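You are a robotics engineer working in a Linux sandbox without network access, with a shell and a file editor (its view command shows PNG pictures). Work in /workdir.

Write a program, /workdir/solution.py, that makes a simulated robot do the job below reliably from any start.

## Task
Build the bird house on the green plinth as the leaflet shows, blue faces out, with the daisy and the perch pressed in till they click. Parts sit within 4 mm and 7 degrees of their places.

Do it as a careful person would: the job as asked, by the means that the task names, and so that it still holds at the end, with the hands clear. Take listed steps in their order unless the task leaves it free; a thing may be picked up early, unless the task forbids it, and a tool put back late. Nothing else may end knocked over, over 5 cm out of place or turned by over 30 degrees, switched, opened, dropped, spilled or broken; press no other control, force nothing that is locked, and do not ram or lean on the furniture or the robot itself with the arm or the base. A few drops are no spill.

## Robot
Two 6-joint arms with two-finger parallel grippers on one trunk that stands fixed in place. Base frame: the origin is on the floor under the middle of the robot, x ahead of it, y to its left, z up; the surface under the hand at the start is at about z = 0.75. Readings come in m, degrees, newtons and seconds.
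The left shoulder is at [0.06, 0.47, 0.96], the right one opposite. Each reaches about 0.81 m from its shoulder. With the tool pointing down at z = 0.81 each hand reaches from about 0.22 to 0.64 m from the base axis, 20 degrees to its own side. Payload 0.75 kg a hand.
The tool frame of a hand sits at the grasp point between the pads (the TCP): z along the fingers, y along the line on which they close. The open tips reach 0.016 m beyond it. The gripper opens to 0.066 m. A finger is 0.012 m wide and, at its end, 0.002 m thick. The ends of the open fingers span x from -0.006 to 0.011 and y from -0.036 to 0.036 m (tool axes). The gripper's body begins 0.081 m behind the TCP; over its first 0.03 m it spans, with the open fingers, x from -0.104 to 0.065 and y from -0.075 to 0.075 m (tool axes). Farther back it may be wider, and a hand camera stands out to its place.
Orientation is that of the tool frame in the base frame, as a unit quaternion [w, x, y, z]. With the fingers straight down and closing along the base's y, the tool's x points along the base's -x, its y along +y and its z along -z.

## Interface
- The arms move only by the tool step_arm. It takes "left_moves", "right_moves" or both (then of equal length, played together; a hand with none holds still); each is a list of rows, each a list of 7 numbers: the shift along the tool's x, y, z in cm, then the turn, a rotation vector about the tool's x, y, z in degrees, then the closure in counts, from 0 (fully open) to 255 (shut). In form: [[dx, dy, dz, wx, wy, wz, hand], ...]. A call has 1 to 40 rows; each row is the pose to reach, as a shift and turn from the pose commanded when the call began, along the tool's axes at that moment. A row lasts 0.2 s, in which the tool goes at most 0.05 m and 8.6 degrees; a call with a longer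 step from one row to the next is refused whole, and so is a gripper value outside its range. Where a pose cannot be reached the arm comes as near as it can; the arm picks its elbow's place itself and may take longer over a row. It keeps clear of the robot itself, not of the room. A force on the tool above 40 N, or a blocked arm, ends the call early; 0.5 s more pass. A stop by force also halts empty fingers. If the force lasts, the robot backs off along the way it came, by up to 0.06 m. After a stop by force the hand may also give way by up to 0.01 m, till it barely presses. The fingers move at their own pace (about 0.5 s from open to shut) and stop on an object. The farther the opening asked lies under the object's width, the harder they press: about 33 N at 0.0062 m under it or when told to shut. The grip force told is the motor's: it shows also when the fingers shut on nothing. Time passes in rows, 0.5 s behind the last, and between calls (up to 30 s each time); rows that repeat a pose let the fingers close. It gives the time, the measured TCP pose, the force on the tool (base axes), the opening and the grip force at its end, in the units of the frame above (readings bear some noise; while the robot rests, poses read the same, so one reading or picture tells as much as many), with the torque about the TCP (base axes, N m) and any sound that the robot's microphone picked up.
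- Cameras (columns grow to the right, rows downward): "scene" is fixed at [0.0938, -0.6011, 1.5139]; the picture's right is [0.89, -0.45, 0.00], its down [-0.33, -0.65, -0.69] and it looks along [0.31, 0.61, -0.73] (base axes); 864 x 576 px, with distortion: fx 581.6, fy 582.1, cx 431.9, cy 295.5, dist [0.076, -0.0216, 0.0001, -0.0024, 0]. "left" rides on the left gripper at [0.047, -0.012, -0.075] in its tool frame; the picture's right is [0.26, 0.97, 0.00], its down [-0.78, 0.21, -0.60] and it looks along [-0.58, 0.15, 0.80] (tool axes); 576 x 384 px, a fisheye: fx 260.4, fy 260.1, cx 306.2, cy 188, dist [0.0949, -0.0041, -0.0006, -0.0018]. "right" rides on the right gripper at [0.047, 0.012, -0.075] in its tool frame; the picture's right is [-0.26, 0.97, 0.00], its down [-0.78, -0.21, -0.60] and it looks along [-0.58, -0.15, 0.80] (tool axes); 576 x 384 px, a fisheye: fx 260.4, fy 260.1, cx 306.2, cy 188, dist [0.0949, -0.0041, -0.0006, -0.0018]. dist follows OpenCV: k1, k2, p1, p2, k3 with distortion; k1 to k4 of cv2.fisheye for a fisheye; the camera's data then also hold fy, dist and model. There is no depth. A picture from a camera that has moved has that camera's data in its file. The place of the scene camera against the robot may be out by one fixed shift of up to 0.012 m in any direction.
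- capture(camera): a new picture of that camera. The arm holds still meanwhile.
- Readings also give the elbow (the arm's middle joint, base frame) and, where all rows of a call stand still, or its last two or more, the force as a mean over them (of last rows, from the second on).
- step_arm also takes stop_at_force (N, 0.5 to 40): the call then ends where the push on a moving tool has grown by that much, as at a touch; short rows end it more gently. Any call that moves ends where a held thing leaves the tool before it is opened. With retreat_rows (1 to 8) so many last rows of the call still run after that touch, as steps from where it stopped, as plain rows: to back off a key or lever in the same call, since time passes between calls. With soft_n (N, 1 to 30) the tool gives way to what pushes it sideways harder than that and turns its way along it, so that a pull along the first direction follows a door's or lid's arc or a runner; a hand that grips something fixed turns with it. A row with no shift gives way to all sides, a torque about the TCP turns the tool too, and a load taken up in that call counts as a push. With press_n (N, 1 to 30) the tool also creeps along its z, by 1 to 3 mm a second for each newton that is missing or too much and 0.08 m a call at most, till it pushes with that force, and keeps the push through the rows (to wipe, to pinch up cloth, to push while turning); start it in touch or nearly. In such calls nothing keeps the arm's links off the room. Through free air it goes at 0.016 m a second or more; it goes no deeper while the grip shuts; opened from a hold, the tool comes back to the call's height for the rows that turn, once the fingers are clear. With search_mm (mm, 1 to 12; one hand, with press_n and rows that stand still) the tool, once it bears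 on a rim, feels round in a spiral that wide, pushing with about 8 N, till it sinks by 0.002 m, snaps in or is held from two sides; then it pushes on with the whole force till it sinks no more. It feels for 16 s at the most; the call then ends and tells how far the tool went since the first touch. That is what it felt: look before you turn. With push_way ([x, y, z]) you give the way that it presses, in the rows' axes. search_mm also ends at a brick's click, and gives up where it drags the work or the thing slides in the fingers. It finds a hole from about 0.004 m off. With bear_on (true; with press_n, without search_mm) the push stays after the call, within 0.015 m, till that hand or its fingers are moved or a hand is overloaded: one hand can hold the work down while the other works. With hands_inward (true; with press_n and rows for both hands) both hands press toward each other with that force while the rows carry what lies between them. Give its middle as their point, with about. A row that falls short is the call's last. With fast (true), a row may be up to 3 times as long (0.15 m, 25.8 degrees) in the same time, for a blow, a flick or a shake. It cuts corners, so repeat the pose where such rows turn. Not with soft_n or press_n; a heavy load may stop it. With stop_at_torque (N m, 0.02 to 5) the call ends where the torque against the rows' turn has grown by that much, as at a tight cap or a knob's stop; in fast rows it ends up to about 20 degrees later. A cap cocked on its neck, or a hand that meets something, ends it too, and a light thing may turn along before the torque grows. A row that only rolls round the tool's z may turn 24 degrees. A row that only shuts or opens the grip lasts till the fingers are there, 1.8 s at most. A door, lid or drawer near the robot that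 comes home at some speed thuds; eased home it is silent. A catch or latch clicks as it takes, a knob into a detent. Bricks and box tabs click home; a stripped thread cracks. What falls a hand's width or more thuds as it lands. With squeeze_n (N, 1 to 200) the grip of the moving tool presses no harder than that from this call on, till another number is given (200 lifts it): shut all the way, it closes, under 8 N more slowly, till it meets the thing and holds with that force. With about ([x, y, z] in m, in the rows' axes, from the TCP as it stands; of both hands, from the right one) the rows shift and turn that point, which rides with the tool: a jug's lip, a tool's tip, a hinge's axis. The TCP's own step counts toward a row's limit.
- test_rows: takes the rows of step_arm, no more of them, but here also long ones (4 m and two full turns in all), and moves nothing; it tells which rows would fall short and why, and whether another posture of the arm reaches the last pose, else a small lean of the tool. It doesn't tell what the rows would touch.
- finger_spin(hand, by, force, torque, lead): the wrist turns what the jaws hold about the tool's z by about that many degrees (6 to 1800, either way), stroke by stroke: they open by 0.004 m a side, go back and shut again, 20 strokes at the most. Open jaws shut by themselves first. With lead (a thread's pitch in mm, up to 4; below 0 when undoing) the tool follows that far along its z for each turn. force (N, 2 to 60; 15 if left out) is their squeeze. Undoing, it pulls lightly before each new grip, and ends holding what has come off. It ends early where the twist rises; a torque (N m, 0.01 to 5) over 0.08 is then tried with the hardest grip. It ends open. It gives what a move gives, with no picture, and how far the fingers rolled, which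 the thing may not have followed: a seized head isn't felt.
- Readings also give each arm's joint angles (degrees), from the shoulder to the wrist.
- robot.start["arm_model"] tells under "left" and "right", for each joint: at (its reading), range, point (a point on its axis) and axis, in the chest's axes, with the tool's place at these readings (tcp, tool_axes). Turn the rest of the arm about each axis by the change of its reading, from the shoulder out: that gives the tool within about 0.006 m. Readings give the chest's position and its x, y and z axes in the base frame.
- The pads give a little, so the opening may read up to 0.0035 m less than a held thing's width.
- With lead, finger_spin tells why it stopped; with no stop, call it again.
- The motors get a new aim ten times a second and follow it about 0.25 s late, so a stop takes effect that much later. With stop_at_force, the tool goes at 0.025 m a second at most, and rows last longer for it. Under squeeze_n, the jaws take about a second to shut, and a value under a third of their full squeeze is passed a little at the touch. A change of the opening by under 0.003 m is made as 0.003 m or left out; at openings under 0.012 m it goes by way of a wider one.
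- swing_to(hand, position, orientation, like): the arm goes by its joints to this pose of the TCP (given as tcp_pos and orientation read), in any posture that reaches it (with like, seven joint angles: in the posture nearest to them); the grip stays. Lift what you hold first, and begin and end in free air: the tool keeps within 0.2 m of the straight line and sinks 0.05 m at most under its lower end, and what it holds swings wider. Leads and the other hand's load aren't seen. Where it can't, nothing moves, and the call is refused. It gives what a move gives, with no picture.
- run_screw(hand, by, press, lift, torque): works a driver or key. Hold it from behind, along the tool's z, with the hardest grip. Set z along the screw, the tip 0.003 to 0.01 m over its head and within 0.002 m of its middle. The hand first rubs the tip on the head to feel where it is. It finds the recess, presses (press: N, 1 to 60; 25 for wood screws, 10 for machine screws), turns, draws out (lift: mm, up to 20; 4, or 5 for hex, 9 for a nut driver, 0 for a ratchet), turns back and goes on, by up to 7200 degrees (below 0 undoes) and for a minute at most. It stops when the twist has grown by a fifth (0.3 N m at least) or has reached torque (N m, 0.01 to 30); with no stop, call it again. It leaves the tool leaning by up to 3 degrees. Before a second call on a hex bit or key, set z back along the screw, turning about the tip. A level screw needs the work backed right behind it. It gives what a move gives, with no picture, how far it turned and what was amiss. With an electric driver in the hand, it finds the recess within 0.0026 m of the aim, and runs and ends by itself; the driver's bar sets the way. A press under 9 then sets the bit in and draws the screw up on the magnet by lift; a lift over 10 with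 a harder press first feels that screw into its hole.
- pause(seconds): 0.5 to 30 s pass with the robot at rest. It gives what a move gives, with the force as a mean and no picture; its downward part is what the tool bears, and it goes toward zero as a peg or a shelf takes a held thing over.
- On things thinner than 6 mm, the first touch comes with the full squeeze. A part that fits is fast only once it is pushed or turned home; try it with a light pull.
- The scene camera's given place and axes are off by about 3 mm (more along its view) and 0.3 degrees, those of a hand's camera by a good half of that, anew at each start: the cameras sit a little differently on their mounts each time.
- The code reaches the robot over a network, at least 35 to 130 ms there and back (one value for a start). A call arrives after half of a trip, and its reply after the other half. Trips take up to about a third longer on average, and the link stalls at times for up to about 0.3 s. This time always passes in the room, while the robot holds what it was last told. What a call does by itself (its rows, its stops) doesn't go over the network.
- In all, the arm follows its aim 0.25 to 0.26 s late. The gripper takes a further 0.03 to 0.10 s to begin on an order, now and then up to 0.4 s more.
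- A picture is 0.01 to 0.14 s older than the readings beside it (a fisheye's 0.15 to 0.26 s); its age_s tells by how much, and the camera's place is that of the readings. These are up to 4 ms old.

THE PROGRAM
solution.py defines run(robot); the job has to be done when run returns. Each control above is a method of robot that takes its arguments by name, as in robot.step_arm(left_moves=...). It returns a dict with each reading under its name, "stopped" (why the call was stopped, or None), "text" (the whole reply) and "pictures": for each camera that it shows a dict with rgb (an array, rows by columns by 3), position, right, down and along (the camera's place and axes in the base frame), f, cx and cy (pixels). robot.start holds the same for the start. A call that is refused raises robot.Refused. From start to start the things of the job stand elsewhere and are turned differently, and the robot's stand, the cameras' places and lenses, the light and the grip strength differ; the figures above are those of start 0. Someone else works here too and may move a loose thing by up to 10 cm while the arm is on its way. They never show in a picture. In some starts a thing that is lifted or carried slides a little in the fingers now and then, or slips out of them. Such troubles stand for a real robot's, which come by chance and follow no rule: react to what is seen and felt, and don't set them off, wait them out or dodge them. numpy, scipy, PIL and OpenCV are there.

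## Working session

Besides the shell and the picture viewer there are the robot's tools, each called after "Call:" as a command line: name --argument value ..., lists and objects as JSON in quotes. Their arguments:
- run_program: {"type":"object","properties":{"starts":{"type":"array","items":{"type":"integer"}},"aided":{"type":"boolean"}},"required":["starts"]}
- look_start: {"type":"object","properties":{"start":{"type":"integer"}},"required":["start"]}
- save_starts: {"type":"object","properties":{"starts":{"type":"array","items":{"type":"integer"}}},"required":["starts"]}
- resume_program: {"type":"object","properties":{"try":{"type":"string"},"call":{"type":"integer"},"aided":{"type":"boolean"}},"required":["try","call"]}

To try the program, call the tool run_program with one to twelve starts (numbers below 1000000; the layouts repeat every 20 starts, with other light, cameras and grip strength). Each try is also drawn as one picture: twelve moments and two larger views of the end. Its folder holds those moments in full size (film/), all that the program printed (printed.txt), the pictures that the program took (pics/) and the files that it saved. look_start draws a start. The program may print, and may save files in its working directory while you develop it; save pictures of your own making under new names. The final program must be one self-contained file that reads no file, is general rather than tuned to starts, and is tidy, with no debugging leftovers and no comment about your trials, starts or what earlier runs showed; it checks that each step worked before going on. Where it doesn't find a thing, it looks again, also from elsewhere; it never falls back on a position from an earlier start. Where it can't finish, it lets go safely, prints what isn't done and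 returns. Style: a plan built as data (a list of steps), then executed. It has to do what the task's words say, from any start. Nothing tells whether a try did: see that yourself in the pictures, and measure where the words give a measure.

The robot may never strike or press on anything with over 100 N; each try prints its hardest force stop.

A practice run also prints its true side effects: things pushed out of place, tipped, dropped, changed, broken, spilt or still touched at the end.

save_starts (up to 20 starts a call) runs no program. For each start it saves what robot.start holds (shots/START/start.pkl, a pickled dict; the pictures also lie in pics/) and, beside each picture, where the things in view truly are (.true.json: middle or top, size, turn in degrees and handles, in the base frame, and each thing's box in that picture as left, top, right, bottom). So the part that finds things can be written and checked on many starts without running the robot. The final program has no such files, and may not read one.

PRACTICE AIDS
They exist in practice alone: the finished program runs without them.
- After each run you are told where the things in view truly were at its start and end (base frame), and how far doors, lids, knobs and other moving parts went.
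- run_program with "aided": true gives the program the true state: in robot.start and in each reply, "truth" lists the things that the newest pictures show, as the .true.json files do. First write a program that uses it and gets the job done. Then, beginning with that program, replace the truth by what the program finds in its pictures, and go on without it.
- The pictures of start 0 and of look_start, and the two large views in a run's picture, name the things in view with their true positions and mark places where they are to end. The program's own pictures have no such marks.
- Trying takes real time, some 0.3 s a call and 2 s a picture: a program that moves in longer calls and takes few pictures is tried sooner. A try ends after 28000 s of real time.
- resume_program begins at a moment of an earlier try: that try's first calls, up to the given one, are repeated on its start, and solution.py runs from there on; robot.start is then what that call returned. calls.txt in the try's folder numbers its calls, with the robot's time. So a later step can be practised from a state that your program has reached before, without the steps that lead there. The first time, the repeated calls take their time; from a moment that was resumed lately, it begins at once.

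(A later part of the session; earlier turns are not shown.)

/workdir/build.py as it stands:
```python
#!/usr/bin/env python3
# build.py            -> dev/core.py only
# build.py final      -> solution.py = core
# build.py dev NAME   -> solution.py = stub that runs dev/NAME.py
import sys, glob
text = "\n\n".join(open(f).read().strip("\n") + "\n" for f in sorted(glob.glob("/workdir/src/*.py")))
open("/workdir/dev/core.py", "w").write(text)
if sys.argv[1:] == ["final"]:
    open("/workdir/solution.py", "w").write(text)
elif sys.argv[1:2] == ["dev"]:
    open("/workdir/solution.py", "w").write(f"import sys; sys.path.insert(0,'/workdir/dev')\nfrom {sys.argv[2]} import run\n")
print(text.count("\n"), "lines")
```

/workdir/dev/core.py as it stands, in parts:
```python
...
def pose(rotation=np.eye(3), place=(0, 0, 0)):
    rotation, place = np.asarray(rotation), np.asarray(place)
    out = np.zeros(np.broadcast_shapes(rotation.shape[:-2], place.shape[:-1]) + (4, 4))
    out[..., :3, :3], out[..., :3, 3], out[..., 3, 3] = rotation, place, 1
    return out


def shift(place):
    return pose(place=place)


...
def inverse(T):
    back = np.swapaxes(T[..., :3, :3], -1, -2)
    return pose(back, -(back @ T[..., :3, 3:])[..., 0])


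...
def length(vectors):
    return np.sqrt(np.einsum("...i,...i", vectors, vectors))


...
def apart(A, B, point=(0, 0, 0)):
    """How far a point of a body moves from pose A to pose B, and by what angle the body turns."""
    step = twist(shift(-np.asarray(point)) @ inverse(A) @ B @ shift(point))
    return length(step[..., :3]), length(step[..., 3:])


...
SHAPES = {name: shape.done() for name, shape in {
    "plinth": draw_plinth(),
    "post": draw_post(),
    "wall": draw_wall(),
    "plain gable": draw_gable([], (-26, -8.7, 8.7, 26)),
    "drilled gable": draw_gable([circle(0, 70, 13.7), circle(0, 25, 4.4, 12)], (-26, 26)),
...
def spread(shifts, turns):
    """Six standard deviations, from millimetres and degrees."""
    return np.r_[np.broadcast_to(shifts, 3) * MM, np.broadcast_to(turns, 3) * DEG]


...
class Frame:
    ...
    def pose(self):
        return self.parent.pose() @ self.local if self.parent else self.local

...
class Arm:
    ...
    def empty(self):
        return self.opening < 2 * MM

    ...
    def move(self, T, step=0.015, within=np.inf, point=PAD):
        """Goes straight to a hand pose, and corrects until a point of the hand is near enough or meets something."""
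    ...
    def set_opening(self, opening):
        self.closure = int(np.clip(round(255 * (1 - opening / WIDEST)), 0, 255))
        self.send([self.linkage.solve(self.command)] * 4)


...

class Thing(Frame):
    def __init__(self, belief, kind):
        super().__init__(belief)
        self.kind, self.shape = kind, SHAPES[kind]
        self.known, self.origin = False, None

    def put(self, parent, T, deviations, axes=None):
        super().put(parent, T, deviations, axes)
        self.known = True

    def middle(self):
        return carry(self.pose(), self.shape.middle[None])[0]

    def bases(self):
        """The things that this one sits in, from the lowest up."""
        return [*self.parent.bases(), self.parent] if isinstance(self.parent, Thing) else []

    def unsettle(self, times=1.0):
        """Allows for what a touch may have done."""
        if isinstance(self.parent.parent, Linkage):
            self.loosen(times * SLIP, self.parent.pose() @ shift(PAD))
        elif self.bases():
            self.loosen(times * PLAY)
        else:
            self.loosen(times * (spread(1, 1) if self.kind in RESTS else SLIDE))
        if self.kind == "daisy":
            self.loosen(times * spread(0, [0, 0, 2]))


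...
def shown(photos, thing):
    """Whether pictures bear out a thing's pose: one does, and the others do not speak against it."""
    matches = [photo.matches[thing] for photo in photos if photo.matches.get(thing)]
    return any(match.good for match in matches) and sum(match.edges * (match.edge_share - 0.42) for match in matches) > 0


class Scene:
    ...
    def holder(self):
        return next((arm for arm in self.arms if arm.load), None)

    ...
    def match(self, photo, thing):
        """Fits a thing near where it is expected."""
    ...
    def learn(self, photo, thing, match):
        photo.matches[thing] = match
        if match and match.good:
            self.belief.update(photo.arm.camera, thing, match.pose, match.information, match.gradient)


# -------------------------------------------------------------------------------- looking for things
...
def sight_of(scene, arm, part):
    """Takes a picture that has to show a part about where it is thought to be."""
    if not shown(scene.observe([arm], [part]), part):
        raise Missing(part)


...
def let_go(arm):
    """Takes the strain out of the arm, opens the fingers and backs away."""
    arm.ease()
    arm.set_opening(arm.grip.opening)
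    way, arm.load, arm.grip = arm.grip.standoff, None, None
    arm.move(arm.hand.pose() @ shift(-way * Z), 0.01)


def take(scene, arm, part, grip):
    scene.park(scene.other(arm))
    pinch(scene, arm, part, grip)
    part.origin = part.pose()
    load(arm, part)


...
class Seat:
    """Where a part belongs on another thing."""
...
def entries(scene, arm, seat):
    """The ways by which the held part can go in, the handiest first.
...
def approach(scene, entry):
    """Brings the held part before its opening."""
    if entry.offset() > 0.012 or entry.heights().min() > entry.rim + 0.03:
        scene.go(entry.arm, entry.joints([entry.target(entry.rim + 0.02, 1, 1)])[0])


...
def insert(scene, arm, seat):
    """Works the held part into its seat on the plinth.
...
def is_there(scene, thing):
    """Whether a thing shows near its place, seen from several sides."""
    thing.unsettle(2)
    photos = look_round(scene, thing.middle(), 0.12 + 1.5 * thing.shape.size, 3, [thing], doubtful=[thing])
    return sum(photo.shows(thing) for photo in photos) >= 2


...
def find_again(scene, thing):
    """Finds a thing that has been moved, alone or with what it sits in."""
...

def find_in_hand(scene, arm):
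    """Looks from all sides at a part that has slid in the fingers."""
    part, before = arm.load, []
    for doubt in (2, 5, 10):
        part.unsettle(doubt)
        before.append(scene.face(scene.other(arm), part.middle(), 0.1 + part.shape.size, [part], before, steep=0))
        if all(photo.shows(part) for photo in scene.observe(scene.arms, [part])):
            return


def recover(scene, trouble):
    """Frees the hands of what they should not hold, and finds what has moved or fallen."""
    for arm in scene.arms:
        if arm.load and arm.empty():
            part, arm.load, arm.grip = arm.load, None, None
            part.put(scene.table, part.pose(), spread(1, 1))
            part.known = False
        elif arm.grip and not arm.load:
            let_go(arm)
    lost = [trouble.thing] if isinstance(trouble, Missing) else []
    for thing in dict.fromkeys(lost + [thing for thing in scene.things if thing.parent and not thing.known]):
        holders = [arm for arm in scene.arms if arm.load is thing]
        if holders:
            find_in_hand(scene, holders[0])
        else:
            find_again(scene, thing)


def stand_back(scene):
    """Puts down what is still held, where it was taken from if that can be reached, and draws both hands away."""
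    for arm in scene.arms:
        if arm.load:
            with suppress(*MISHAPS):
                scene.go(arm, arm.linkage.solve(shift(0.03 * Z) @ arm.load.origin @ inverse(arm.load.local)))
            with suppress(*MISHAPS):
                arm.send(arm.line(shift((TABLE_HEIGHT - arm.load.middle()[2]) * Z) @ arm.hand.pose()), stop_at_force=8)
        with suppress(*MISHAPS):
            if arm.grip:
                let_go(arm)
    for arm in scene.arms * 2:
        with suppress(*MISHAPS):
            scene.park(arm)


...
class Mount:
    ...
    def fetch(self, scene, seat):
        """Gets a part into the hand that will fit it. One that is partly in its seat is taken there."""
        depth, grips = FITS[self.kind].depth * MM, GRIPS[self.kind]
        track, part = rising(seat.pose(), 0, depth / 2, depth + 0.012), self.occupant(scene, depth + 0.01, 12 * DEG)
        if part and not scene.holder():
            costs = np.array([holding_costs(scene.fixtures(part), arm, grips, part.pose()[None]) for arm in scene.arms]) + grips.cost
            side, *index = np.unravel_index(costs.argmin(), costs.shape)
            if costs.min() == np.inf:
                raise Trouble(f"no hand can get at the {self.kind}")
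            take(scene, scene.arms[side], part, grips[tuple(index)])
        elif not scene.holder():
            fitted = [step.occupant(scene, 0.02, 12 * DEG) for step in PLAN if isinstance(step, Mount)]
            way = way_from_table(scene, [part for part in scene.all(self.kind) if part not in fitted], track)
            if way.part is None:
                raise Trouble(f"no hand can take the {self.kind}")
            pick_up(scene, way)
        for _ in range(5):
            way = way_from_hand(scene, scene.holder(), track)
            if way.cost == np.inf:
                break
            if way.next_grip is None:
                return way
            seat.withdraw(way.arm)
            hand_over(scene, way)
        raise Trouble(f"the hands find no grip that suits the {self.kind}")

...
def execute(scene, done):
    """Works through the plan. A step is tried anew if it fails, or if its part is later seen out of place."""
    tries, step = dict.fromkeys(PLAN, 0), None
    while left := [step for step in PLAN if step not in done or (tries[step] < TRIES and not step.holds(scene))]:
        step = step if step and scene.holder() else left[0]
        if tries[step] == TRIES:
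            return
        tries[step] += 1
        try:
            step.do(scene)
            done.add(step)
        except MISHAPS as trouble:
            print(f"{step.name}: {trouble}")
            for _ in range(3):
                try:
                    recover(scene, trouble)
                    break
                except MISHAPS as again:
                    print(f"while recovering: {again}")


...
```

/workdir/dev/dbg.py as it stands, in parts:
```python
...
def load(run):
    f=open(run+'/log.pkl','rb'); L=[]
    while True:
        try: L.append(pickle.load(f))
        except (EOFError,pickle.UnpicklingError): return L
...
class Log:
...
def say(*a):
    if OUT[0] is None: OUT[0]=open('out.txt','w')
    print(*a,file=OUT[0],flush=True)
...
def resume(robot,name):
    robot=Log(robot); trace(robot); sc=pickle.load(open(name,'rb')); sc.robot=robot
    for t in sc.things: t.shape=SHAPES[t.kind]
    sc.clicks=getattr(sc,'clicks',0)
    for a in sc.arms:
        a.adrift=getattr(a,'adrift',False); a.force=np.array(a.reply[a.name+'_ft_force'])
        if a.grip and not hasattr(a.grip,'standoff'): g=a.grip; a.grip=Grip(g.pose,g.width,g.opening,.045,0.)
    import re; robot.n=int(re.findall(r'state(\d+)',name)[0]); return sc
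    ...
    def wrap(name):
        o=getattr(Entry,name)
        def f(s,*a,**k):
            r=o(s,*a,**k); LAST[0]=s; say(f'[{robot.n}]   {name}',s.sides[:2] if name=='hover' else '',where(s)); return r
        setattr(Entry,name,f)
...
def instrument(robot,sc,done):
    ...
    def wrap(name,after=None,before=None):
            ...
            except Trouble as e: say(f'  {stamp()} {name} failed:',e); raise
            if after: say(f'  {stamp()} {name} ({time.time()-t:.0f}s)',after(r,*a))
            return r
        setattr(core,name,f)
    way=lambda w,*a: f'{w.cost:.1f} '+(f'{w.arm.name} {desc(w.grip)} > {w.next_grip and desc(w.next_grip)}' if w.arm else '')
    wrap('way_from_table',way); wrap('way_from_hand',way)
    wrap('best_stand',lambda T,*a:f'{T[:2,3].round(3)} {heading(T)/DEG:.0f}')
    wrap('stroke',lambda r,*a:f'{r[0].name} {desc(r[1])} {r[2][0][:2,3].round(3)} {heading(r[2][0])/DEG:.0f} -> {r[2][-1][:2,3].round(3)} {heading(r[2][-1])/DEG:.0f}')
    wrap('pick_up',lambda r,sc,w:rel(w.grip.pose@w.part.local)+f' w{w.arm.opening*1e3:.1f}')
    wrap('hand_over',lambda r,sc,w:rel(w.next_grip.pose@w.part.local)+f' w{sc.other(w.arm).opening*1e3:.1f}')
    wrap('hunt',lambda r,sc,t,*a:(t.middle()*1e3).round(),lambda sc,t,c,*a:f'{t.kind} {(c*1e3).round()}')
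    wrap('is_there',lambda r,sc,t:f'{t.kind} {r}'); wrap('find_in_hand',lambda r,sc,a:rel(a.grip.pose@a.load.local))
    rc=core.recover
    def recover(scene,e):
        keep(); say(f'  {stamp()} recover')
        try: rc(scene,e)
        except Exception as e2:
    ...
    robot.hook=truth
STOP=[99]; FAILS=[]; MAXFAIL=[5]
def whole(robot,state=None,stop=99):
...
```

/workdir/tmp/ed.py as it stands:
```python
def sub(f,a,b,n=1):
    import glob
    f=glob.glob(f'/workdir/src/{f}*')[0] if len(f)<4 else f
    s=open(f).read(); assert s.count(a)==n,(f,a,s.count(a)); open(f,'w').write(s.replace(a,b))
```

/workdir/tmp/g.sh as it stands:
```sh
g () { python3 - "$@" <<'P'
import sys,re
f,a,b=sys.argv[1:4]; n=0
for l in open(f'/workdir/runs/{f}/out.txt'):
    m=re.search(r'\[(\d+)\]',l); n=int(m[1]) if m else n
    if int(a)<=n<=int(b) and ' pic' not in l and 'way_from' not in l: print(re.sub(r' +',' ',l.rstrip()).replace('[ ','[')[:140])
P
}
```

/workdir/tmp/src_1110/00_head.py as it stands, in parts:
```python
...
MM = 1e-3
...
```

```bash
cd /workdir; cat src/79_plinth.py; . tmp/g.sh; g 048_start63 84 135; grep " pic " runs/048_start63/out.txt | awk -F'[][]' '$2>84 && $2<140' | grep -o "^\[[0-9]*\] .\|roof:[^ ]*" | tr '\n' ' '
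```

```text
# -------------------------------------------------------------------------------- turning the plinth
# The arms are stiff along their reach and soft across it. So the plinth is first turned till the
# house's front looks toward the arm that will press the daisy in.

FRONT = at(0, -35, 26)
FRAMEWORK = [("post", at(-50, 65, 6, -90)), ("post", at(50, 65, 6, 180)), ("post", at(-50, -35, 6)), ("post", at(50, -35, 6, 90)),
             ("wall", at(-50, 15, 26, -90)), ("wall", at(50, 15, 26, 90)),
             ("plain gable", at(0, 65, 26, 180)), ("drilled gable", FRONT)]
PERCH_HOLE, DAISY_HOLE = at(0, 2, 25) @ UPRIGHT, at(0, 2, 70) @ UPRIGHT
SOCKET_GRIPS = Grip(*map(np.array, zip(*pinches(34, X, -Z, [(np.sign(x) * 78, y, 22) for x, y in SOCKETS], range(-20, 21, 10), 0, TIP))))


def on_table(scene, x, y, yaws):
    return shift([x, y, scene.table.pose()[2, 3]]) @ turn(Z, yaws)


def turning(start, end):
    """Headings in short steps, the shorter way round."""
    angle = wrapped(end - start)
    return start + np.linspace(0, angle, int(abs(angle) / (7 * DEG)) + 2)


def best_stand(scene):
    """The pose of the plinth that suits the work best, among those that it can be turned to."""
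    (plinth,), (daisy,), boards = scene.all("plinth"), scene.all("daisy"), scene.all("left board") + scene.all("right board")
    arm, grips, stands = scene.arms[int(daisy.middle()[1] < plinth.middle()[1])], GRIPS["daisy"], []
    things = [thing for thing in scene.things if thing.known and thing is not plinth]
    around = [(thing.shape, thing.pose()) for thing in things]
    staying = scene.fixtures(plinth, daisy, *(thing for thing in things if thing.kind in dict(FRAMEWORK)))
    picks = holding_costs(scene.fixtures(daisy), arm, grips, lifting(daisy)).min(1).clip(0, 3 * HAND_OVER)
    x0, y0, _ = np.mean([board.middle() for board in boards], axis=0)
    for x, askew in product(x0 + np.arange(-0.06, 0.07, 0.02), np.arange(-30, 46, 15) * DEG):
        yaw = np.arctan2(*([x, y0, 0] - arm.linkage.shoulder)[1::-1]) - 90 * DEG + askew
        ys, yaws = y0 + np.arange(-0.04, 0.04, 0.003), turning(heading(plinth.pose()), yaw)
        sweeps = np.array([shift(4 * MM * Z) @ on_table(scene, x, y, yaws) for y in ys])
        gaps = clearance([(plinth.shape, sweeps.reshape(-1, 4, 4))], around, -FAR).reshape(len(ys), -1)
        rooms = (np.exp(-gaps.min(1) / 0.004) + 2 * np.exp(-gaps[:, -1] / 0.006)) / 2
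        T = on_table(scene, x, ys[rooms.argmin()], yaw)
        house = [(plinth.shape, T)] + [(SHAPES[kind], T @ seat) for kind, seat in FRAMEWORK]
        seats = holding_costs(staying + house, arm, grips, rising(T @ FRONT @ DAISY_HOLE, 0, 0.02)).min(1)
        stands.append(((picks + seats).min() + rooms.min() + (askew / (30 * DEG)) ** 2 + 25 * abs(x - 0.365), T))
    return min(stands, key=lambda stand: stand[0])[1]


def stroke(scene, plinth, track):
    """An arm, a grip, and as much of a track as the arm can slide the plinth along."""
    for strokes in range(1, 5):
        part = track[:len(track) // strokes + 1]
        costs = np.array([holding_costs(scene.fixtures(plinth), arm, SOCKET_GRIPS, part) for arm in scene.arms])
        costs += 3 * (1 + SOCKET_GRIPS.pose[:, 2, 2]) ** 0.5
        if costs.min() < 2.5 + strokes:
            i, k = np.unravel_index(costs.argmin(), costs.shape)
            return scene.arms[i], SOCKET_GRIPS[k], part
    raise Trouble("neither hand can move the plinth")


def drag(arm, track):
    """Slides the load along a track. The soft waist is led by as much as it lags."""
    lead = np.zeros(6)
    for joints in arm.linkage.solve(track @ inverse(arm.load.local)):
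        lead[0] = np.clip(lead[0] + 0.7 * arm.follow(joints[None], lead, relax=False)[0], -4 * DEG, 4 * DEG)


def turn_plinth(scene):
    (plinth,), goal = scene.all("plinth"), best_stand(scene)
    for _ in range(7):
        start = plinth.pose()
        way, angle = apart(start, goal)
        if way < 0.012 and angle < 6 * DEG:
            return
        turns = on_table(scene, *goal[:2, 3], turning(heading(start), heading(goal)))
        arm, grip, track = stroke(scene, plinth, np.r_[[start], between(start, turns[0], int(way / 0.01) + 1), turns])
        take(scene, arm, plinth, grip)
        try:
            drag(arm, track[1:])
        finally:
            set_down(scene, plinth, plinth.pose())
            let_go(arm)
        for thing in scene.things:
            if thing.parent is scene.table:
                thing.loosen(SLIDE, axes_of(thing.shape, thing.pose()))
        sight_of(scene, arm, plinth)
        look_round(scene, plinth.middle(), 0.3, 2, [plinth], arm, doubtful=[plinth])
    raise Trouble("the plinth does not come round")
 plinth [491.7 50.4 761.5] yaw -90.1 z-axis [0. -0. 1.]
 roof [430.8 -166.7 808.4] yaw 73.8 z-axis [0. -0. 1.]
 left board [452.2 319.1 763.8] yaw -86.7 z-axis [0. -0. 1.]
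 post [414.9 276.8 819. ] yaw -87.0 z-axis [0. 0. 1.]
 post [494.5 281.6 819. ] yaw 3.5 z-axis [0. 0. 1.]
 post [418.5 212.2 819.2] yaw -87.1 z-axis [0. 0. 1.]
 post [498.1 216.6 819. ] yaw -176.6 z-axis [0. 0. 1.]
 wall [375.7 394.9 808.8] yaw -86.7 z-axis [0. -0. 1.]
 wall [423.7 397.6 808.8] yaw -86.7 z-axis [0. -0. 1.]
 drilled gable [471.6 400.4 839.3] yaw -86.7 z-axis [0. -0. 1.]
 plain gable [519.5 403.1 839.3] yaw -86.7 z-axis [0. -0. 1.]
 right board [475.2 -238.1 759.8] yaw -91.3 z-axis [0. 0. 1.]
 fence [478.4 -338.2 792.3] yaw -91.1 z-axis [0.01 -0. 1. ]
 fence [531.7 -339.3 792.5] yaw -91.0 z-axis [0.01 -0. 1. ]
 leaflet [698.7 -191.1 879.9] yaw -90.2 z-axis [0. 0. 1.]
 lamp [645.7 -523.6 797.8] yaw -90.3 z-axis [0. 0. 1.]
 daisy [435.7 -306. 765.8] yaw 41.9 z-axis [0. -0.01 1. ]
 perch [447.6 -359.3 764.9] yaw 1.4 z-axis [0.02 -1. -0.04]
=== [87] 290s step 1 turn the plinth cpu 69
 [87] 294s best_stand (5s) [0.4 0.04] -19
 [87] 295s stroke (0s) right 20deg@[78. -36. 27.]w34 [0.49 0.05] -90 -> [0.4 0.04] -19
 [119] TRUTH pitched roof [452. -187. 809.] -116.0 0
 [121] TRUTH pitched roof [459. -191. 809.] -121.0 0
=== [135] 364s step 2 fit a post to the plinth cpu 76
[87] l roof:112/0.92 [93] r roof:83/0.95 [96] r roof:45/0.94 [128] r roof:33/0.03!0.3 [132] r [135] r roof:71/0.23!0.7 
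```

```bash
cd /workdir; python3 - <<'P'
import sys; sys.path[:0]=['dev','tmp']
from dbg import *
L=load('runs/049_start68')
for i in range(764,773):
    n,kw,r=L[i]
    if 'right_width' in r: print(i,n,r['clock'],np.round(r['right_tcp_pos'],4),r['right_width'],r['right_grip_force'],np.round(r['right_ft_force']),r.get('heard'),len(kw.get('right_moves',[])))
print(L[769][2]['text'][:600])
for i in (763,766,774,777):
    for t in L[i][2].get('truth') or []:
        if 'roof' in t['name']: print(i,t['centre'],t['yaw'],t['tilt'])
P
```

```text
764 step_arm 1408.4 [ 0.35 -0.21  0.88] 0.028 0.0 [ 0. -1. -1.] None 6
765 pause 1410.0 [ 0.35 -0.21  0.88] 0.028 0.1 [-0. -1. -2.] None 0
767 step_arm 1412.1 [ 0.36 -0.2   0.86] 0.028 0.0 [-1. -2. -0.] None 6
768 step_arm 1413.7 [ 0.36 -0.2   0.86] 0.0136 29.4 [-1. -3.  0.] None 4
769 step_arm 1415.8 [ 0.36 -0.2   0.9 ] 0.0 22.4 [-0.  2.  1.] None 7
770 swing_to 1416.6 [ 0.36 -0.2   0.9 ] 0.0 23.0 [0. 2. 1.] None 0
771 swing_to 1417.4 [ 0.36 -0.2   0.89] 0.0 23.1 [-0. -1. -1.] None 0
772 step_arm 1419.2 [ 0.36 -0.2   0.9 ] 0.066 0.0 [-0. -2. -1.] None 4
clock: 1415.8
left_tcp_pos: [0.2976, 0.4761, 1.0196]
left_orientation: [0.115, 0.017, 0.993, 0.022]
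left_ft_force: [1.0, 1.1, 1.1]
left_ft_torque: [0.01, 0.07, 0.0]
left_width: 0.0656
left_grip_force: 0.1
left_joint angles: [0.5, -31.6, 0.0, 127.9, -2.5, 70.5, -1.0]
left_elbow: [-0.046, 0.4709, 1.247]
right_tcp_pos: [0.3618, -0.2039, 0.895]
right_orientation: [0.264, -0.019, 0.964, 0.023]
right_ft_force: [-0.1, 1.6, 1.2]
right_ft_torque: [-0.18, 0.02, -0.05]
right_width: 0.0
right_grip_force: 22.4
right_joint angles: [51.8, 5.7, 0.0, 122.6, -38.7, 35.6, 78.3]
right_elbow: [0.1147, -0.4, 1.253]
763 [0.369, -0.211, 0.809] -86.0 0
766 [0.369, -0.211, 0.809] -86.0 0
774 [0.369, -0.211, 0.809] -87.0 0
777 [0.369, -0.211, 0.809] -87.0 0
```

```bash
cd /workdir; python3 - <<'P'
import sys; sys.path.insert(0,'tmp')
from ed import sub
sub('70','''class Thing(Frame):
    def __init__(self, belief, kind):
        super().__init__(belief)
        self.kind, self.shape = kind, SHAPES[kind]
        self.known, self.origin = False, None

    def put(self, parent, T, deviations, axes=None):
        super().put(parent, T, deviations, axes)
        self.known = True
''','''class Thing(Frame):
    """A thing on the table. Its agreement is the share of its edges that the latest pictures have shown."""

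    def __init__(self, belief, kind):
        super().__init__(belief)
        self.kind, self.shape = kind, SHAPES[kind]
        self.known, self.origin, self.agreement = False, None, 1.0

    def put(self, parent, T, deviations, axes=None):
        super().put(parent, T, deviations, axes)
        self.known, self.agreement = True, 1.0
''')
sub('70','''        photo.matches[thing] = match
        if match and match.good:
''','''        photo.matches[thing] = match
        if match:
            thing.agreement += (match.edge_share - thing.agreement) * match.edges / (match.edges + 250)
        if match and match.good:
''')
sub('78','part.origin = part.pose()','part.origin = Seat(part.parent, part.local)')
sub('85','shift(0.03 * Z) @ arm.load.origin @','shift(0.03 * Z) @ arm.load.origin.pose() @')
sub('85','''    thing.unsettle(2)
    photos =''','''    thing.agreement = 1.0
    thing.unsettle(2)
    photos =''')
sub('85','''def find_in_hand(scene, arm):''','''def review(scene):
    """Looks again for the loose things that the latest pictures do not bear out."""
    for thing in scene.things:
        if thing.known and thing.parent is scene.table and thing.agreement < 0.5:
            find_again(scene, thing)


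def find_in_hand(scene, arm):''')
sub('85','''def recover(scene, trouble):
    """Frees the hands of what they should not hold, and finds what has moved or fallen."""
    for arm in scene.arms:
        if arm.load and arm.empty():
            part, arm.load, arm.grip = arm.load, None, None
            part.put(scene.table, part.pose(), spread(1, 1))
            part.known = False
        elif arm.grip and not arm.load:
            let_go(arm)
    lost = [trouble.thing] if isinstance(trouble, Missing) else []
    for thing in dict.fromkeys(lost + [thing for thing in scene.things if thing.parent and not thing.known]):
        holders = [arm for arm in scene.arms if arm.load is thing]
        if holders:
            find_in_hand(scene, holders[0])
        else:
            find_again(scene, thing)
''','''def lose(scene, arm):
    """Notes that a hand's part has dropped. If it was only just lifted, it may be back where it stood."""
    part, home = arm.load, arm.load.origin
    if apart(part.pose(), home.pose())[0] < 0.05:
        part.put(home.base, home.pose(), spread(1, 2))
    else:
        part.put(scene.table, part.pose(), spread(1, 1))
        part.known = False
    arm.load = None
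    return part


def recover(scene, trouble):
    """Frees the hands of what they should not hold, and finds what has moved or fallen."""
    lost = [trouble.thing] if isinstance(trouble, Missing) else []
    for arm in scene.arms:
        if arm.load in lost and not arm.empty():
            find_in_hand(scene, arm)
            if apart(arm.load.pose(), arm.load.origin.pose())[0] < 6 * MM:
                lose(scene, arm)
        elif arm.load and arm.empty():
            lost.append(lose(scene, arm))
        if arm.grip and not arm.load:
            let_go(arm)
    for thing in dict.fromkeys(lost + [thing for thing in scene.things if thing.parent and not thing.known]):
        if all(thing is not arm.load for arm in scene.arms):
            find_again(scene, thing)
''')
sub('90','''        try:
            step.do(scene)
''','''        try:
            if not scene.holder():
                review(scene)
            step.do(scene)
''')
sub('79','''    for _ in range(7):
        start = plinth.pose()''','''    for _ in range(7):
        review(scene)
        start = plinth.pose()''')
P
cat src/65_planning.py | sed -n 50,112p; cat src/00_head.py
```

```text
                                 clearance(hand, [lower]) + 0.012,
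                                 clearance(hand, [upper, (PEDESTAL, shift(self.linkage.shoulder))]) - 0.002], axis=0)
        return gaps

    def steps(self, start, end, way=0.035, angle=7.5 * DEG):
        """Joint angles from start to end, without start, so that the tool's steps stay short."""
        poses = self.linkage.tool(np.linspace(start, end, 9))
        ways, angles = apart(poses[:-1], poses[1:])
        return np.linspace(start, end, int(8 * max(ways.max() / way, angles.max() / angle)) + 2)[1:]

    def way_out(self, joints):
        """The joint angles along the straight way that gets out of a tight spot best, from these on."""
        T, ways = self.linkage.tool(joints), []
        for direction in unit(np.array([*product((0, 1, -1), repeat=3)][1:])) @ T[:3, :3].T:
            line = self.linkage.solve(shift(np.outer(np.arange(9) * 0.008, direction)) @ T)
            gaps = self.gaps(line)
            gaps[~np.logical_and.accumulate(gaps > gaps[0] - MM)] = -np.inf
            ways.append((gaps.max() + 0.01 * direction[2], line[:gaps.argmax() + 1]))
        return max(ways, key=lambda way: way[0])[1]

    def route(self, start, end, dice):
        """A clear way from one posture to another, or None."""
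        if not np.isfinite(end).all():
            return None
        if (way := self.direct_route(start, end, dice)) is None:
            out, back = self.way_out(start), self.way_out(end)
            if (way := self.direct_route(out[-1], back[-1], dice)) is not None:
                return np.r_[out, way, back[::-1]]
        return way

    def direct_route(self, start, end, dice, margin=0.018):
        """A clear way in joint space, straight or by way of one or two other postures."""
        ends = self.gaps(np.array([start, end]))

        def clear(*corners):
            joints = np.concatenate([self.steps(a, b, 0.015, 4 * DEG) for a, b in zip(corners, corners[1:])])
            near = [gap - 2 * MM + 0.03 * length(joints - q) for gap, q in zip(ends, (start, end))]
            return (self.gaps(joints) > np.minimum(margin, np.minimum(*near))).all()

        def detours(q, scatter):
            lifted = self.linkage.solve(shift(np.outer([0.05, 0.1, 0.16], Z)) @ self.linkage.tool(q))
            joints = np.r_[lifted, q + dice.normal(size=(60, 6)) * scatter * DEG]
            joints = joints[np.isfinite(strain(joints))]
            return joints[self.gaps(joints) > margin]

        def corners():
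            yield start, end
            for scatter in (15, 30, 50):
                middles = np.r_[detours((start + end) / 2, scatter), detours(start, scatter), detours(end, scatter)]
                middles = middles[np.argsort(length(middles - start) + length(middles - end))]
                from_start, to_end = [], []
                for q in middles[:40]:
                    leaves, arrives = clear(start, q), clear(q, end)
                    if leaves and arrives:
                        yield start, q, end
                    from_start += [q] * int(leaves)
                    to_end += [q] * int(arrives)
                yield from ((start, a, b, end) for a, b in product(from_start[:6], to_end[:6]))

        for way in corners():
            if clear(*way):
                return np.concatenate([self.steps(a, b) for a, b in zip(way, way[1:])])
        return None
"""Builds the bird house on the green plinth.

Edge models of the parts are fitted to the hand cameras' pictures. One Kalman filter holds where
everything is, along with the arms' errors. Grasps, hand-overs and paths are planned against the
same models. The job itself is the list PLAN at the end of the file. Lengths are in metres, except
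in the drawings of the parts, which are in millimetres.
"""
from contextlib import suppress
from copy import copy
from dataclasses import dataclass, replace
from itertools import permutations, product

import cv2
import numpy as np
from scipy.spatial import ConvexHull
from scipy.spatial.transform import Rotation

DEG = np.pi / 180
MM = 1e-3
X, Y, Z = np.eye(3)
SAME = np.eye(4)
TABLE_HEIGHT = 0.75


class Trouble(Exception):
    """A step did not work out."""


class Missing(Trouble):
    """A thing does not show where it was thought to be."""

    def __init__(self, thing):
        super().__init__(f"the {thing.kind} is not where it was")
        self.thing = thing


# A calculation may also fail, where a thing is not as it was modelled.
MISHAPS = (Trouble, ArithmeticError, LookupError, ValueError)
```

```bash
cd /workdir; python3 - <<'P'
import sys; sys.path.insert(0,'tmp')
from ed import sub
sub('70','''    """A thing on the table. Its agreement is the share of its edges that the latest pictures have shown."""
''','''    """A thing on the table.

    Its agreement is the share of its edges that the latest pictures have shown. While it is held, its
    homes are the seats that it may drop into, beginning with the one that it was taken from.
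    """
''')
sub('70','self.known, self.origin, self.agreement = False, None, 1.0','self.known, self.agreement, self.homes = False, 1.0, []')
sub('78','part.origin = Seat(part.parent, part.local)','part.homes = [Seat(part.parent, part.local)]')
sub('85','arm.load.origin.pose() @ inverse','arm.load.homes[0].pose() @ inverse')
sub('85','apart(arm.load.pose(), arm.load.origin.pose())[0]','apart(arm.load.pose(), arm.load.homes[0].pose())[0]')
sub('85','''    """Notes that a hand's part has dropped. If it was only just lifted, it may be back where it stood."""
    part, home = arm.load, arm.load.origin
    if apart(part.pose(), home.pose())[0] < 0.05:
        part.put(home.base, home.pose(), spread(1, 2))
    else:
        part.put(scene.table, part.pose(), spread(1, 1))
        part.known = False
    arm.load = None
    return part
''','''    """Notes that a hand's part has dropped, into a seat right below it or else to some unknown place."""
    part, arm.load = arm.load, None
    below = [home for home in part.homes if length((home.pose() - part.pose())[:2, 3]) < 0.025]
    home = below[-1] if below else Seat(scene.table, inverse(scene.table.pose()) @ part.pose())
    part.put(home.base, home.pose(), spread(1, 2))
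    part.known = bool(below)
    return part
''')
sub('80','''    before = []
    approach(scene, entries(scene, arm, seat)[0])
    for attempt in range(10):''','''    before = []
    arm.load.homes.append(seat)
    approach(scene, entries(scene, arm, seat)[0])
    for attempt in range(10):''')
P
python3 - <<'P'
s=open('/workdir/dev/dbg.py').read()
s=s.replace("    for t in sc.things: t.shape=SHAPES[t.kind]\n    sc.clicks","    for t in sc.things: t.shape=SHAPES[t.kind]; t.agreement=getattr(t,'agreement',1.); t.homes=getattr(t,'homes',[])\n    sc.clicks")
s=s.replace("    wrap('pick_up',","""    if DROPS:
        pu=core.pick_up
        def pick_up(sc,way):
            k=way.part.kind
            if k not in DROPS: return pu(sc,way)
            DROPS.remove(k); a=way.arm; take(sc,a,way.part,way.grip); a.move(shift(0.03*Z)@a.hand.pose(),0.008)
            say(f'  [{robot.n}] DROP',k); a.set_opening(a.opening+.005); a.set_opening(0); sight_of(sc,a,way.part)
        core.pick_up=pick_up
    wrap('pick_up',""")
s=s.replace("STOP=[99];","DROPS=[]; STOP=[99];")
open('/workdir/dev/dbg.py','w').write(s)
P
cat go.sh; cat solution.py; grep -n "def dev\|dev" build.py | head
```

```text
#!/bin/bash
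# go.sh [STOP]  |  go.sh RUNDIRPREFIX CALL [STOP] : whole run from the start / from a saved state, stopping before step STOP
if [ -z "$2" ]; then v="None,${1:-99}"; else v="'$(ls -d /workdir/runs/$1*)/state$2.pkl',${3:-99}"; fi
sed -i "s#^STATE,STOP_=.*#STATE,STOP_=$v#" /workdir/dev/full.py
cd /workdir && ./build.py dev full && python3 -c "
import sys; sys.path.insert(0,'dev'); import full"
import sys; sys.path.insert(0,'/workdir/dev')
from full import run
2:# build.py            -> dev/core.py only
4:# build.py dev NAME   -> solution.py = stub that runs dev/NAME.py
7:open("/workdir/dev/core.py", "w").write(text)
10:elif sys.argv[1:2] == ["dev"]:
11:    open("/workdir/solution.py", "w").write(f"import sys; sys.path.insert(0,'/workdir/dev')\nfrom {sys.argv[2]} import run\n")
```

```bash
cd /workdir; cat > dev/drop.py <<'P'
from dbg import *
import os
def run(robot):
    n=int(os.getcwd().split('start')[-1]); MAXFAIL[0]=22
    DROPS.extend(['post','post','perch','daisy','fence','fence','roof']+(['wall','wall','plain gable','drilled gable'] if n%2 else []))
    whole(robot)
P
./build.py dev drop; python3 -c "
import sys; sys.path.insert(0,'dev'); import drop"
```

```text
2451 lines
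```

Call:
run_program --starts '[66,67,69,70,72,73]' --aided true

```text
start 66: the program ran to its end; ended at 1749 s after 936 calls; force stops 0; side effects: none; picture: runs/050_start66/film.png
truly, at the start (base frame, m): bird house plinth middle [0.489, -0.01, 0.763], turned -87.0 degrees; grooved post middle [0.418, 0.231, 0.82], turned -95.0 degrees; grooved post middle [0.498, 0.224, 0.82], turned -5.0 degrees; grooved post middle [0.412, 0.166, 0.82], turned -95.0 degrees; grooved post middle [0.492, 0.159, 0.82], turned 175.0 degrees; side wall middle [0.398, 0.354, 0.81], turned -95.0 degrees; side wall middle [0.445, 0.349, 0.81], turned -95.0 degrees; drilled gable middle [0.497, 0.344, 0.841], turned -95.0 degrees; plain gable middle [0.542, 0.34, 0.841], turned -95.0 degrees; picket fence middle [0.468, -0.433, 0.792], turned -94.0 degrees; picket fence middle [0.521, -0.436, 0.792], turned -94.0 degrees; pitched roof middle [0.492, -0.274, 0.809], turned -94.0 degrees; daisy ring middle [0.398, -0.38, 0.767], turned -94.0 degrees; perch peg middle [0.36, -0.298, 0.763], turned -147.0 degrees; parts board middle [0.462, 0.267, 0.765], turned -95.0 degrees; parts board middle [0.469, -0.333, 0.761], turned -94.0 degrees
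truly, at the end (base frame, m): bird house plinth middle [0.405, -0.018, 0.763], turned -25.0 degrees; grooved post middle [0.387, 0.062, 0.813], turned -115.0 degrees; grooved post middle [0.436, -0.071, 0.813], turned 65.0 degrees; grooved post middle [0.345, -0.029, 0.813], turned -24.0 degrees; grooved post middle [0.478, 0.02, 0.813], turned 156.0 degrees; side wall middle [0.366, 0.018, 0.823], turned -114.0 degrees; side wall middle [0.458, -0.025, 0.823], turned 66.0 degrees; drilled gable middle [0.391, -0.05, 0.854], turned -25.0 degrees; plain gable middle [0.431, 0.042, 0.854], turned 155.0 degrees; picket fence middle [0.325, -0.059, 0.785], turned -24.0 degrees; picket fence middle [0.502, -0.433, 0.776], turned -94.0 degrees; pitched roof middle [0.493, -0.274, 0.809], turned -93.0 degrees; daisy ring middle [0.388, -0.056, 0.847], turned 155.0 degrees; perch peg middle [0.382, -0.071, 0.802], turned -26.0 degrees; gel swatch tile middle [0.44, -0.55, 0.751], turned -90.0 degrees; art brush middle [0.34, -0.64, 0.755], turned -90.0 degrees
truly, parts that move: thirty second key slides from 0 (shut) to 2 (open) mm: -0 at the start, -0 to -0 on the way, -0 at the end; sixty second key slides from 0 (shut) to 2 (open) mm: -0 at the start, -0 to -0 on the way, -0 at the end
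fit a post to the plinth: the post is not where it was
fit a post to the plinth: the post is not where it was
fit a wall to the plinth: the wall cannot be tilted over its place
fit a perch to the drilled gable: the perch slipped out of the fingers
fit a daisy to the drilled gable: the daisy slipped out of the fingers
fit a fence to the plinth: the fence slipped out of the fingers
fit a fence to the plinth: the right arm was held up: out of reach
fit a fence to the plinth: no hand can take the fence
fit a fence to the plinth: no hand can take the fence
fit a fence to the plinth: no hand can take the fence
fit a fence to the plinth: no hand can take the fence
fit a fence to the plinth: no hand can take the fence
fit a fence to the plinth: no hand can take the fence
left [13, 14]

start 67: the program ran to its end; ended at 968 s after 533 calls; force stops 0; side effects: none; picture: runs/050_start67/film.png
truly, at the start (base frame, m): bird house plinth middle [0.442, 0.062, 0.763], turned -88.0 degrees; grooved post middle [0.352, 0.318, 0.82], turned -89.0 degrees; grooved post middle [0.432, 0.319, 0.82], turned 1.0 degrees; grooved post middle [0.352, 0.253, 0.82], turned -89.0 degrees; grooved post middle [0.432, 0.254, 0.82], turned -179.0 degrees; side wall middle [0.318, 0.438, 0.81], turned -89.0 degrees; side wall middle [0.366, 0.438, 0.81], turned -89.0 degrees; drilled gable middle [0.418, 0.439, 0.841], turned -89.0 degrees; plain gable middle [0.463, 0.439, 0.841], turned -89.0 degrees; picket fence middle [0.42, -0.323, 0.792], turned -91.0 degrees; picket fence middle [0.473, -0.324, 0.792], turned -91.0 degrees; pitched roof middle [0.438, -0.163, 0.809], turned -91.0 degrees; daisy ring middle [0.348, -0.274, 0.767], turned -91.0 degrees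; perch peg middle [0.507, -0.283, 0.767], turned 147.0 degrees; parts board middle [0.417, -0.223, 0.761], turned -91.0 degrees; parts board middle [0.391, 0.359, 0.765], turned -89.0 degrees
truly, at the end (base frame, m): bird house plinth middle [0.358, 0.064, 0.763], turned -17.0 degrees; grooved post middle [0.396, 0.016, 0.813], turned 73.0 degrees; grooved post middle [0.425, 0.112, 0.813], turned 163.0 degrees; grooved post middle [0.301, 0.045, 0.813], turned -17.0 degrees; grooved post middle [0.329, 0.14, 0.813], turned -106.0 degrees; side wall middle [0.316, 0.092, 0.823], turned -107.0 degrees; side wall middle [0.411, 0.063, 0.823], turned 74.0 degrees; drilled gable middle [0.418, 0.439, 0.841], turned -89.0 degrees; plain gable middle [0.462, 0.44, 0.841], turned -89.0 degrees; picket fence middle [0.42, -0.323, 0.792], turned -91.0 degrees; picket fence middle [0.473, -0.324, 0.792], turned -91.0 degrees; pitched roof middle [0.438, -0.163, 0.809], turned -91.0 degrees; daisy ring middle [0.348, -0.274, 0.767], turned -91.0 degrees; art brush middle [0.29, -0.54, 0.755], turned -90.0 degrees; gel swatch tile middle [0.39, -0.45, 0.751], turned -90.0 degrees; parts board middle [0.391, 0.359, 0.765], turned -89.0 degrees
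truly, parts that move: thirty second key slides from 0 (shut) to 2 (open) mm: -0 at the start, -0 to -0 on the way, -0 at the end; sixty second key slides from 0 (shut) to 2 (open) mm: -0 at the start, -0 to -0 on the way, -0 at the end
fit a post to the plinth: the post is not where it was
fit a wall to the plinth: the wall slipped out of the fingers
fit a plain gable to the plinth: the left arm was held up: stopped in row 5 (left hand): the held thing left the tool; the commanded pose is now the measured one
fit a plain gable to the plinth: no hand can take the plain gable
fit a plain gable to the plinth: no hand can take the plain gable
fit a plain gable to the plinth: no hand can take the plain gable
fit a plain gable to the plinth: no hand can take the plain gable
fit a plain gable to the plinth: no hand can take the plain gable
left [8, 9, 10, 11, 12, 13, 14]

start 69: the program ran to its end; ended at 1181 s after 631 calls; force stops 0; side effects: none; picture: runs/050_start69/film.png
truly, at the start (base frame, m): bird house plinth middle [0.423, 0.058, 0.763], turned -88.0 degrees; grooved post middle [0.35, 0.297, 0.82], turned -93.0 degrees; grooved post middle [0.43, 0.293, 0.82], turned -3.0 degrees; grooved post middle [0.347, 0.232, 0.82], turned -93.0 degrees; grooved post middle [0.427, 0.228, 0.82], turned 177.0 degrees; side wall middle [0.323, 0.419, 0.81], turned -93.0 degrees; side wall middle [0.371, 0.416, 0.81], turned -93.0 degrees; drilled gable middle [0.423, 0.414, 0.841], turned -93.0 degrees; plain gable middle [0.469, 0.412, 0.841], turned -93.0 degrees; picket fence middle [0.433, -0.322, 0.792], turned -91.0 degrees; picket fence middle [0.486, -0.323, 0.792], turned -91.0 degrees; pitched roof middle [0.451, -0.162,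 0.809], turned -91.0 degrees; daisy ring middle [0.361, -0.273, 0.767], turned -91.0 degrees; perch peg middle [0.383, -0.318, 0.767], turned 27.0 degrees; parts board middle [0.43, -0.222, 0.761], turned -91.0 degrees; leaflet middle [0.654, -0.183, 0.883], turned -90.0 degrees
truly, at the end (base frame, m): bird house plinth middle [0.352, 0.064, 0.763], turned -17.0 degrees; grooved post middle [0.39, 0.016, 0.813], turned 73.0 degrees; grooved post middle [0.419, 0.112, 0.813], turned 163.0 degrees; grooved post middle [0.294, 0.045, 0.813], turned -17.0 degrees; grooved post middle [0.323, 0.141, 0.813], turned -106.0 degrees; side wall middle [0.309, 0.092, 0.823], turned -107.0 degrees; side wall middle [0.404, 0.063, 0.823], turned 73.0 degrees; drilled gable middle [0.424, 0.414, 0.841], turned -93.0 degrees; plain gable middle [0.319, 0.163, 0.806], turned 129.0 degrees; picket fence middle [0.433, -0.322, 0.792], turned -91.0 degrees; picket fence middle [0.486, -0.323, 0.792], turned -91.0 degrees; pitched roof middle [0.451, -0.162, 0.809], turned -91.0 degrees; daisy ring middle [0.361, -0.273, 0.767], turned -91.0 degrees; perch peg middle [0.383, -0.318, 0.767], turned 27.0 degrees; art brush middle [0.29, -0.54, 0.755], turned -90.0 degrees; gel swatch tile middle [0.39, -0.45, 0.751], turned -90.0 degrees
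truly, parts that move: thirty second key slides from 0 (shut) to 2 (open) mm: -0 at the start, -0 to -0 on the way, -0 at the end; sixty second key slides from 0 (shut) to 2 (open) mm: -0 at the start, -0 to -0 on the way, -0 at the end
turn the plinth: the plinth is not where it was
fit a post to the plinth: the post is not where it was
fit a post to the plinth: the post is not where it was
fit a wall to the plinth: the wall slipped out of the fingers
fit a wall to the plinth: the wall slipped out of the fingers
fit a plain gable to the plinth: the left arm was held up: stopped in row 19 (left hand): the held thing left the tool; the commanded pose is now the measured one
fit a plain gable to the plinth: no hand can take the plain gable
fit a plain gable to the plinth: no hand can take the plain gable
fit a plain gable to the plinth: no hand can take the plain gable
fit a plain gable to the plinth: no hand can take the plain gable
fit a plain gable to the plinth: no hand can take the plain gable
left [8, 9, 10, 11, 12, 13, 14]

start 70: the program ran to its end; ended at 1920 s after 1065 calls; force stops 0; side effects: none; picture: runs/050_start70/film.png
truly, at the start (base frame, m): bird house plinth middle [0.404, 0.037, 0.763], turned -85.0 degrees; grooved post middle [0.364, 0.295, 0.82], turned -84.0 degrees; grooved post middle [0.443, 0.304, 0.82], turned 6.0 degrees; grooved post middle [0.371, 0.231, 0.82], turned -84.0 degrees; grooved post middle [0.45, 0.24, 0.82], turned -174.0 degrees; side wall middle [0.318, 0.411, 0.81], turned -84.0 degrees; side wall middle [0.366, 0.416, 0.81], turned -84.0 degrees; drilled gable middle [0.418, 0.422, 0.841], turned -84.0 degrees; plain gable middle [0.463, 0.427, 0.841], turned -84.0 degrees; picket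 fence middle [0.42, -0.335, 0.792], turned -90.0 degrees; picket fence middle [0.473, -0.335, 0.792], turned -90.0 degrees; pitched roof middle [0.435, -0.175, 0.809], turned -90.0 degrees; daisy ring middle [0.319, -0.392, 0.765], turned 78.0 degrees; perch peg middle [0.386, -0.413, 0.758], turned -97.0 degrees; parts board middle [0.415, -0.235, 0.761], turned -90.0 degrees; leaflet middle [0.65, -0.19, 0.883], turned -90.0 degrees
truly, at the end (base frame, m): bird house plinth middle [0.365, 0.05, 0.763], turned -18.0 degrees; grooved post middle [0.403, 0.002, 0.813], turned 72.0 degrees; grooved post middle [0.433, 0.097, 0.813], turned 162.0 degrees; grooved post middle [0.307, 0.032, 0.813], turned -18.0 degrees; grooved post middle [0.337, 0.128, 0.813], turned -108.0 degrees; side wall middle [0.322, 0.081, 0.823], turned -108.0 degrees; drilled gable middle [0.355, 0.017, 0.854], turned -18.0 degrees; plain gable middle [0.385, 0.113, 0.854], turned 163.0 degrees; picket fence middle [0.29, 0.0, 0.785], turned -18.0 degrees; picket fence middle [0.397, -0.034, 0.785], turned 162.0 degrees; pitched roof middle [0.37, 0.064, 0.908], turned -17.0 degrees; daisy ring middle [0.353, 0.01, 0.847], turned -18.0 degrees; perch peg middle [0.348, -0.005, 0.802], turned -17.0 degrees; art brush middle [0.29, -0.54, 0.755], turned -90.0 degrees; gel swatch tile middle [0.39, -0.45, 0.751], turned -90.0 degrees; gel swatch tile middle [0.39, -0.54, 0.751], turned -90.0 degrees
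truly, parts that move: thirty second key slides from 0 (shut) to 2 (open) mm: -0 at the start, -0 to -0 on the way, -0 at the end; sixty second key slides from 0 (shut) to 2 (open) mm: -0 at the start, -0 to -0 on the way, -0 at the end
fit a post to the plinth: the post is not where it was
fit a wall to the plinth: the wall is not where it was
fit a perch to the drilled gable: the perch slipped out of the fingers
fit a daisy to the drilled gable: the daisy slipped out of the fingers
fit a fence to the plinth: the fence slipped out of the fingers
fit a fence to the plinth: the fence slipped out of the fingers
fit a roof to the plinth: the roof slipped out of the fingers
left []

start 72: the program ran to its end; ended at 1986 s after 1076 calls; force stops 0; side effects: none; picture: runs/050_start72/film.png
truly, at the start (base frame, m): bird house plinth middle [0.437, 0.018, 0.763], turned -92.0 degrees; grooved post middle [0.349, 0.255, 0.82], turned -86.0 degrees; grooved post middle [0.429, 0.26, 0.82], turned 4.0 degrees; grooved post middle [0.354, 0.19, 0.82], turned -86.0 degrees; grooved post middle [0.433, 0.196, 0.82], turned -176.0 degrees; side wall middle [0.308, 0.372, 0.81], turned -86.0 degrees; side wall middle [0.356, 0.375, 0.81], turned -86.0 degrees; drilled gable middle [0.408, 0.379, 0.841], turned -86.0 degrees; plain gable middle [0.453, 0.382, 0.841], turned -86.0 degrees; picket fence middle [0.396, -0.371, 0.792], turned -96.0 degrees; picket fence middle [0.449, -0.377, 0.792], turned -96.0 degrees; pitched roof middle [0.429, -0.214, 0.809], turned -96.0 degrees; daisy ring middle [0.329, -0.315, 0.767], turned -96.0 degrees; perch peg middle [0.359, -0.401, 0.767], turned -39.0 degrees; parts board middle [0.386, 0.297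, 0.765], turned -86.0 degrees; parts board middle [0.402, -0.271, 0.761], turned -96.0 degrees
truly, at the end (base frame, m): bird house plinth middle [0.375, 0.018, 0.763], turned -19.0 degrees; grooved post middle [0.444, 0.063, 0.813], turned 161.0 degrees; grooved post middle [0.316, 0.002, 0.813], turned -18.0 degrees; grooved post middle [0.35, 0.096, 0.813], turned -110.0 degrees; grooved post middle [0.411, -0.032, 0.813], turned 71.0 degrees; side wall middle [0.333, 0.05, 0.823], turned -110.0 degrees; drilled gable middle [0.364, -0.015, 0.854], turned -20.0 degrees; picket fence middle [0.405, -0.068, 0.785], turned 161.0 degrees; picket fence middle [0.299, -0.03, 0.785], turned -19.0 degrees; pitched roof middle [0.38, 0.031, 0.909], turned -19.0 degrees; daisy ring middle [0.362, -0.021, 0.847], turned 160.0 degrees; perch peg middle [0.357, -0.036, 0.802], turned 161.0 degrees; gel swatch tile middle [0.39, -0.5, 0.751], turned -90.0 degrees; art brush middle [0.29, -0.59, 0.755], turned -90.0 degrees; gel swatch tile middle [0.39, -0.59, 0.751], turned -90.0 degrees; parts board middle [0.386, 0.297, 0.765], turned -86.0 degrees
truly, parts that move: thirty second key slides from 0 (shut) to 2 (open) mm: -0 at the start, -0 to -0 on the way, -0 at the end; sixty second key slides from 0 (shut) to 2 (open) mm: -0 at the start, -0 to -0 on the way, -0 at the end
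fit a post to the plinth: the post is not where it was
fit a post to the plinth: the post is not where it was
fit a perch to the drilled gable: the perch slipped out of the fingers
fit a daisy to the drilled gable: the daisy slipped out of the fingers
fit a fence to the plinth: the fence slipped out of the fingers
fit a fence to the plinth: the fence slipped out of the fingers
fit a roof to the plinth: the roof slipped out of the fingers
left []

start 73: the program ran to its end; ended at 1760 s after 964 calls; force stops 0; side effects: none; picture: runs/050_start73/film.png
truly, at the start (base frame, m): bird house plinth middle [0.329, 0.1, 0.763], turned 174.0 degrees; grooved post middle [0.321, 0.373, 0.82], turned -84.0 degrees; grooved post middle [0.401, 0.382, 0.82], turned 6.0 degrees; grooved post middle [0.328, 0.308, 0.82], turned -84.0 degrees; grooved post middle [0.408, 0.317, 0.82], turned -174.0 degrees; side wall middle [0.276, 0.489, 0.81], turned -84.0 degrees; side wall middle [0.323, 0.494, 0.81], turned -84.0 degrees; drilled gable middle [0.375, 0.5, 0.841], turned -84.0 degrees; plain gable middle [0.42, 0.505, 0.841], turned -84.0 degrees; picket fence middle [0.361, -0.277, 0.792], turned -86.0 degrees; picket fence middle [0.414, -0.273, 0.792], turned -86.0 degrees; pitched roof middle [0.366, -0.116, 0.809], turned -86.0 degrees; daisy ring middle [0.305, -0.251, 0.767], turned -121.0 degrees; perch peg middle [0.374, -0.22, 0.767], turned 10.0 degrees; parts board middle [0.35, -0.177, 0.761], turned -86.0 degrees; leaflet middle [0.584, -0.134, 0.883], turned -88.0 degrees
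truly, at the end (base frame, m): bird house plinth middle [0.35, 0.124, 0.763], turned -15.0 degrees; grooved post middle [0.39, 0.077, 0.813], turned 74.0 degrees; grooved post middle [0.416, 0.174, 0.813], turned 166.0 degrees; grooved post middle [0.293, 0.103, 0.813], turned -14.0 degrees; grooved post middle [0.319, 0.2, 0.813], turned -106.0 degrees; side wall middle [0.306, 0.152, 0.823], turned -105.0 degrees; side wall middle [0.403, 0.126, 0.823], turned 76.0 degrees; drilled gable middle [0.342, 0.09, 0.854], turned -15.0 degrees; plain gable middle [0.367, 0.187, 0.854], turned 165.0 degrees; picket fence middle [0.277, 0.07, 0.785], turned 165.0 degrees; picket fence middle [0.455, -0.271, 0.765], turned -87.0 degrees; pitched roof middle [0.365, -0.116, 0.809], turned -87.0 degrees; daisy ring middle [0.34, 0.083, 0.847], turned 165.0 degrees; perch peg middle [0.336, 0.068, 0.801], turned 166.0 degrees; thirty second key middle [0.507, -0.459, 0.849], slid to -0.0 (shut 0.0, open 0.002); parts board middle [0.356, 0.415, 0.765], turned -84.0 degrees
truly, parts that move: thirty second key slides from 0 (shut) to 2 (open) mm: -0 at the start, -0 to -0 on the way, -0 at the end; sixty second key slides from 0 (shut) to 2 (open) mm: -0 at the start, -0 to -0 on the way, -0 at the end
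fit a wall to the plinth: the left arm was held up: stopped in row 3 (left hand): the held thing left the tool; the commanded pose is now the measured one
fit a wall to the plinth: the wall slipped out of the fingers
fit a plain gable to the plinth: the plain gable slipped out of the fingers
fit a perch to the drilled gable: the perch slipped out of the fingers
fit a daisy to the drilled gable: the daisy slipped out of the fingers
fit a fence to the plinth: the fence slipped out of the fingers
fit a fence to the plinth: the fence slipped out of the fingers
fit a fence to the plinth: no hand can take the fence
fit a fence to the plinth: no hand can take the fence
fit a fence to the plinth: no hand can take the fence
fit a fence to the plinth: no hand can take the fence
fit a fence to the plinth: no hand can take the fence
fit a fence to the plinth: no hand can take the fence
left [13, 14]
```

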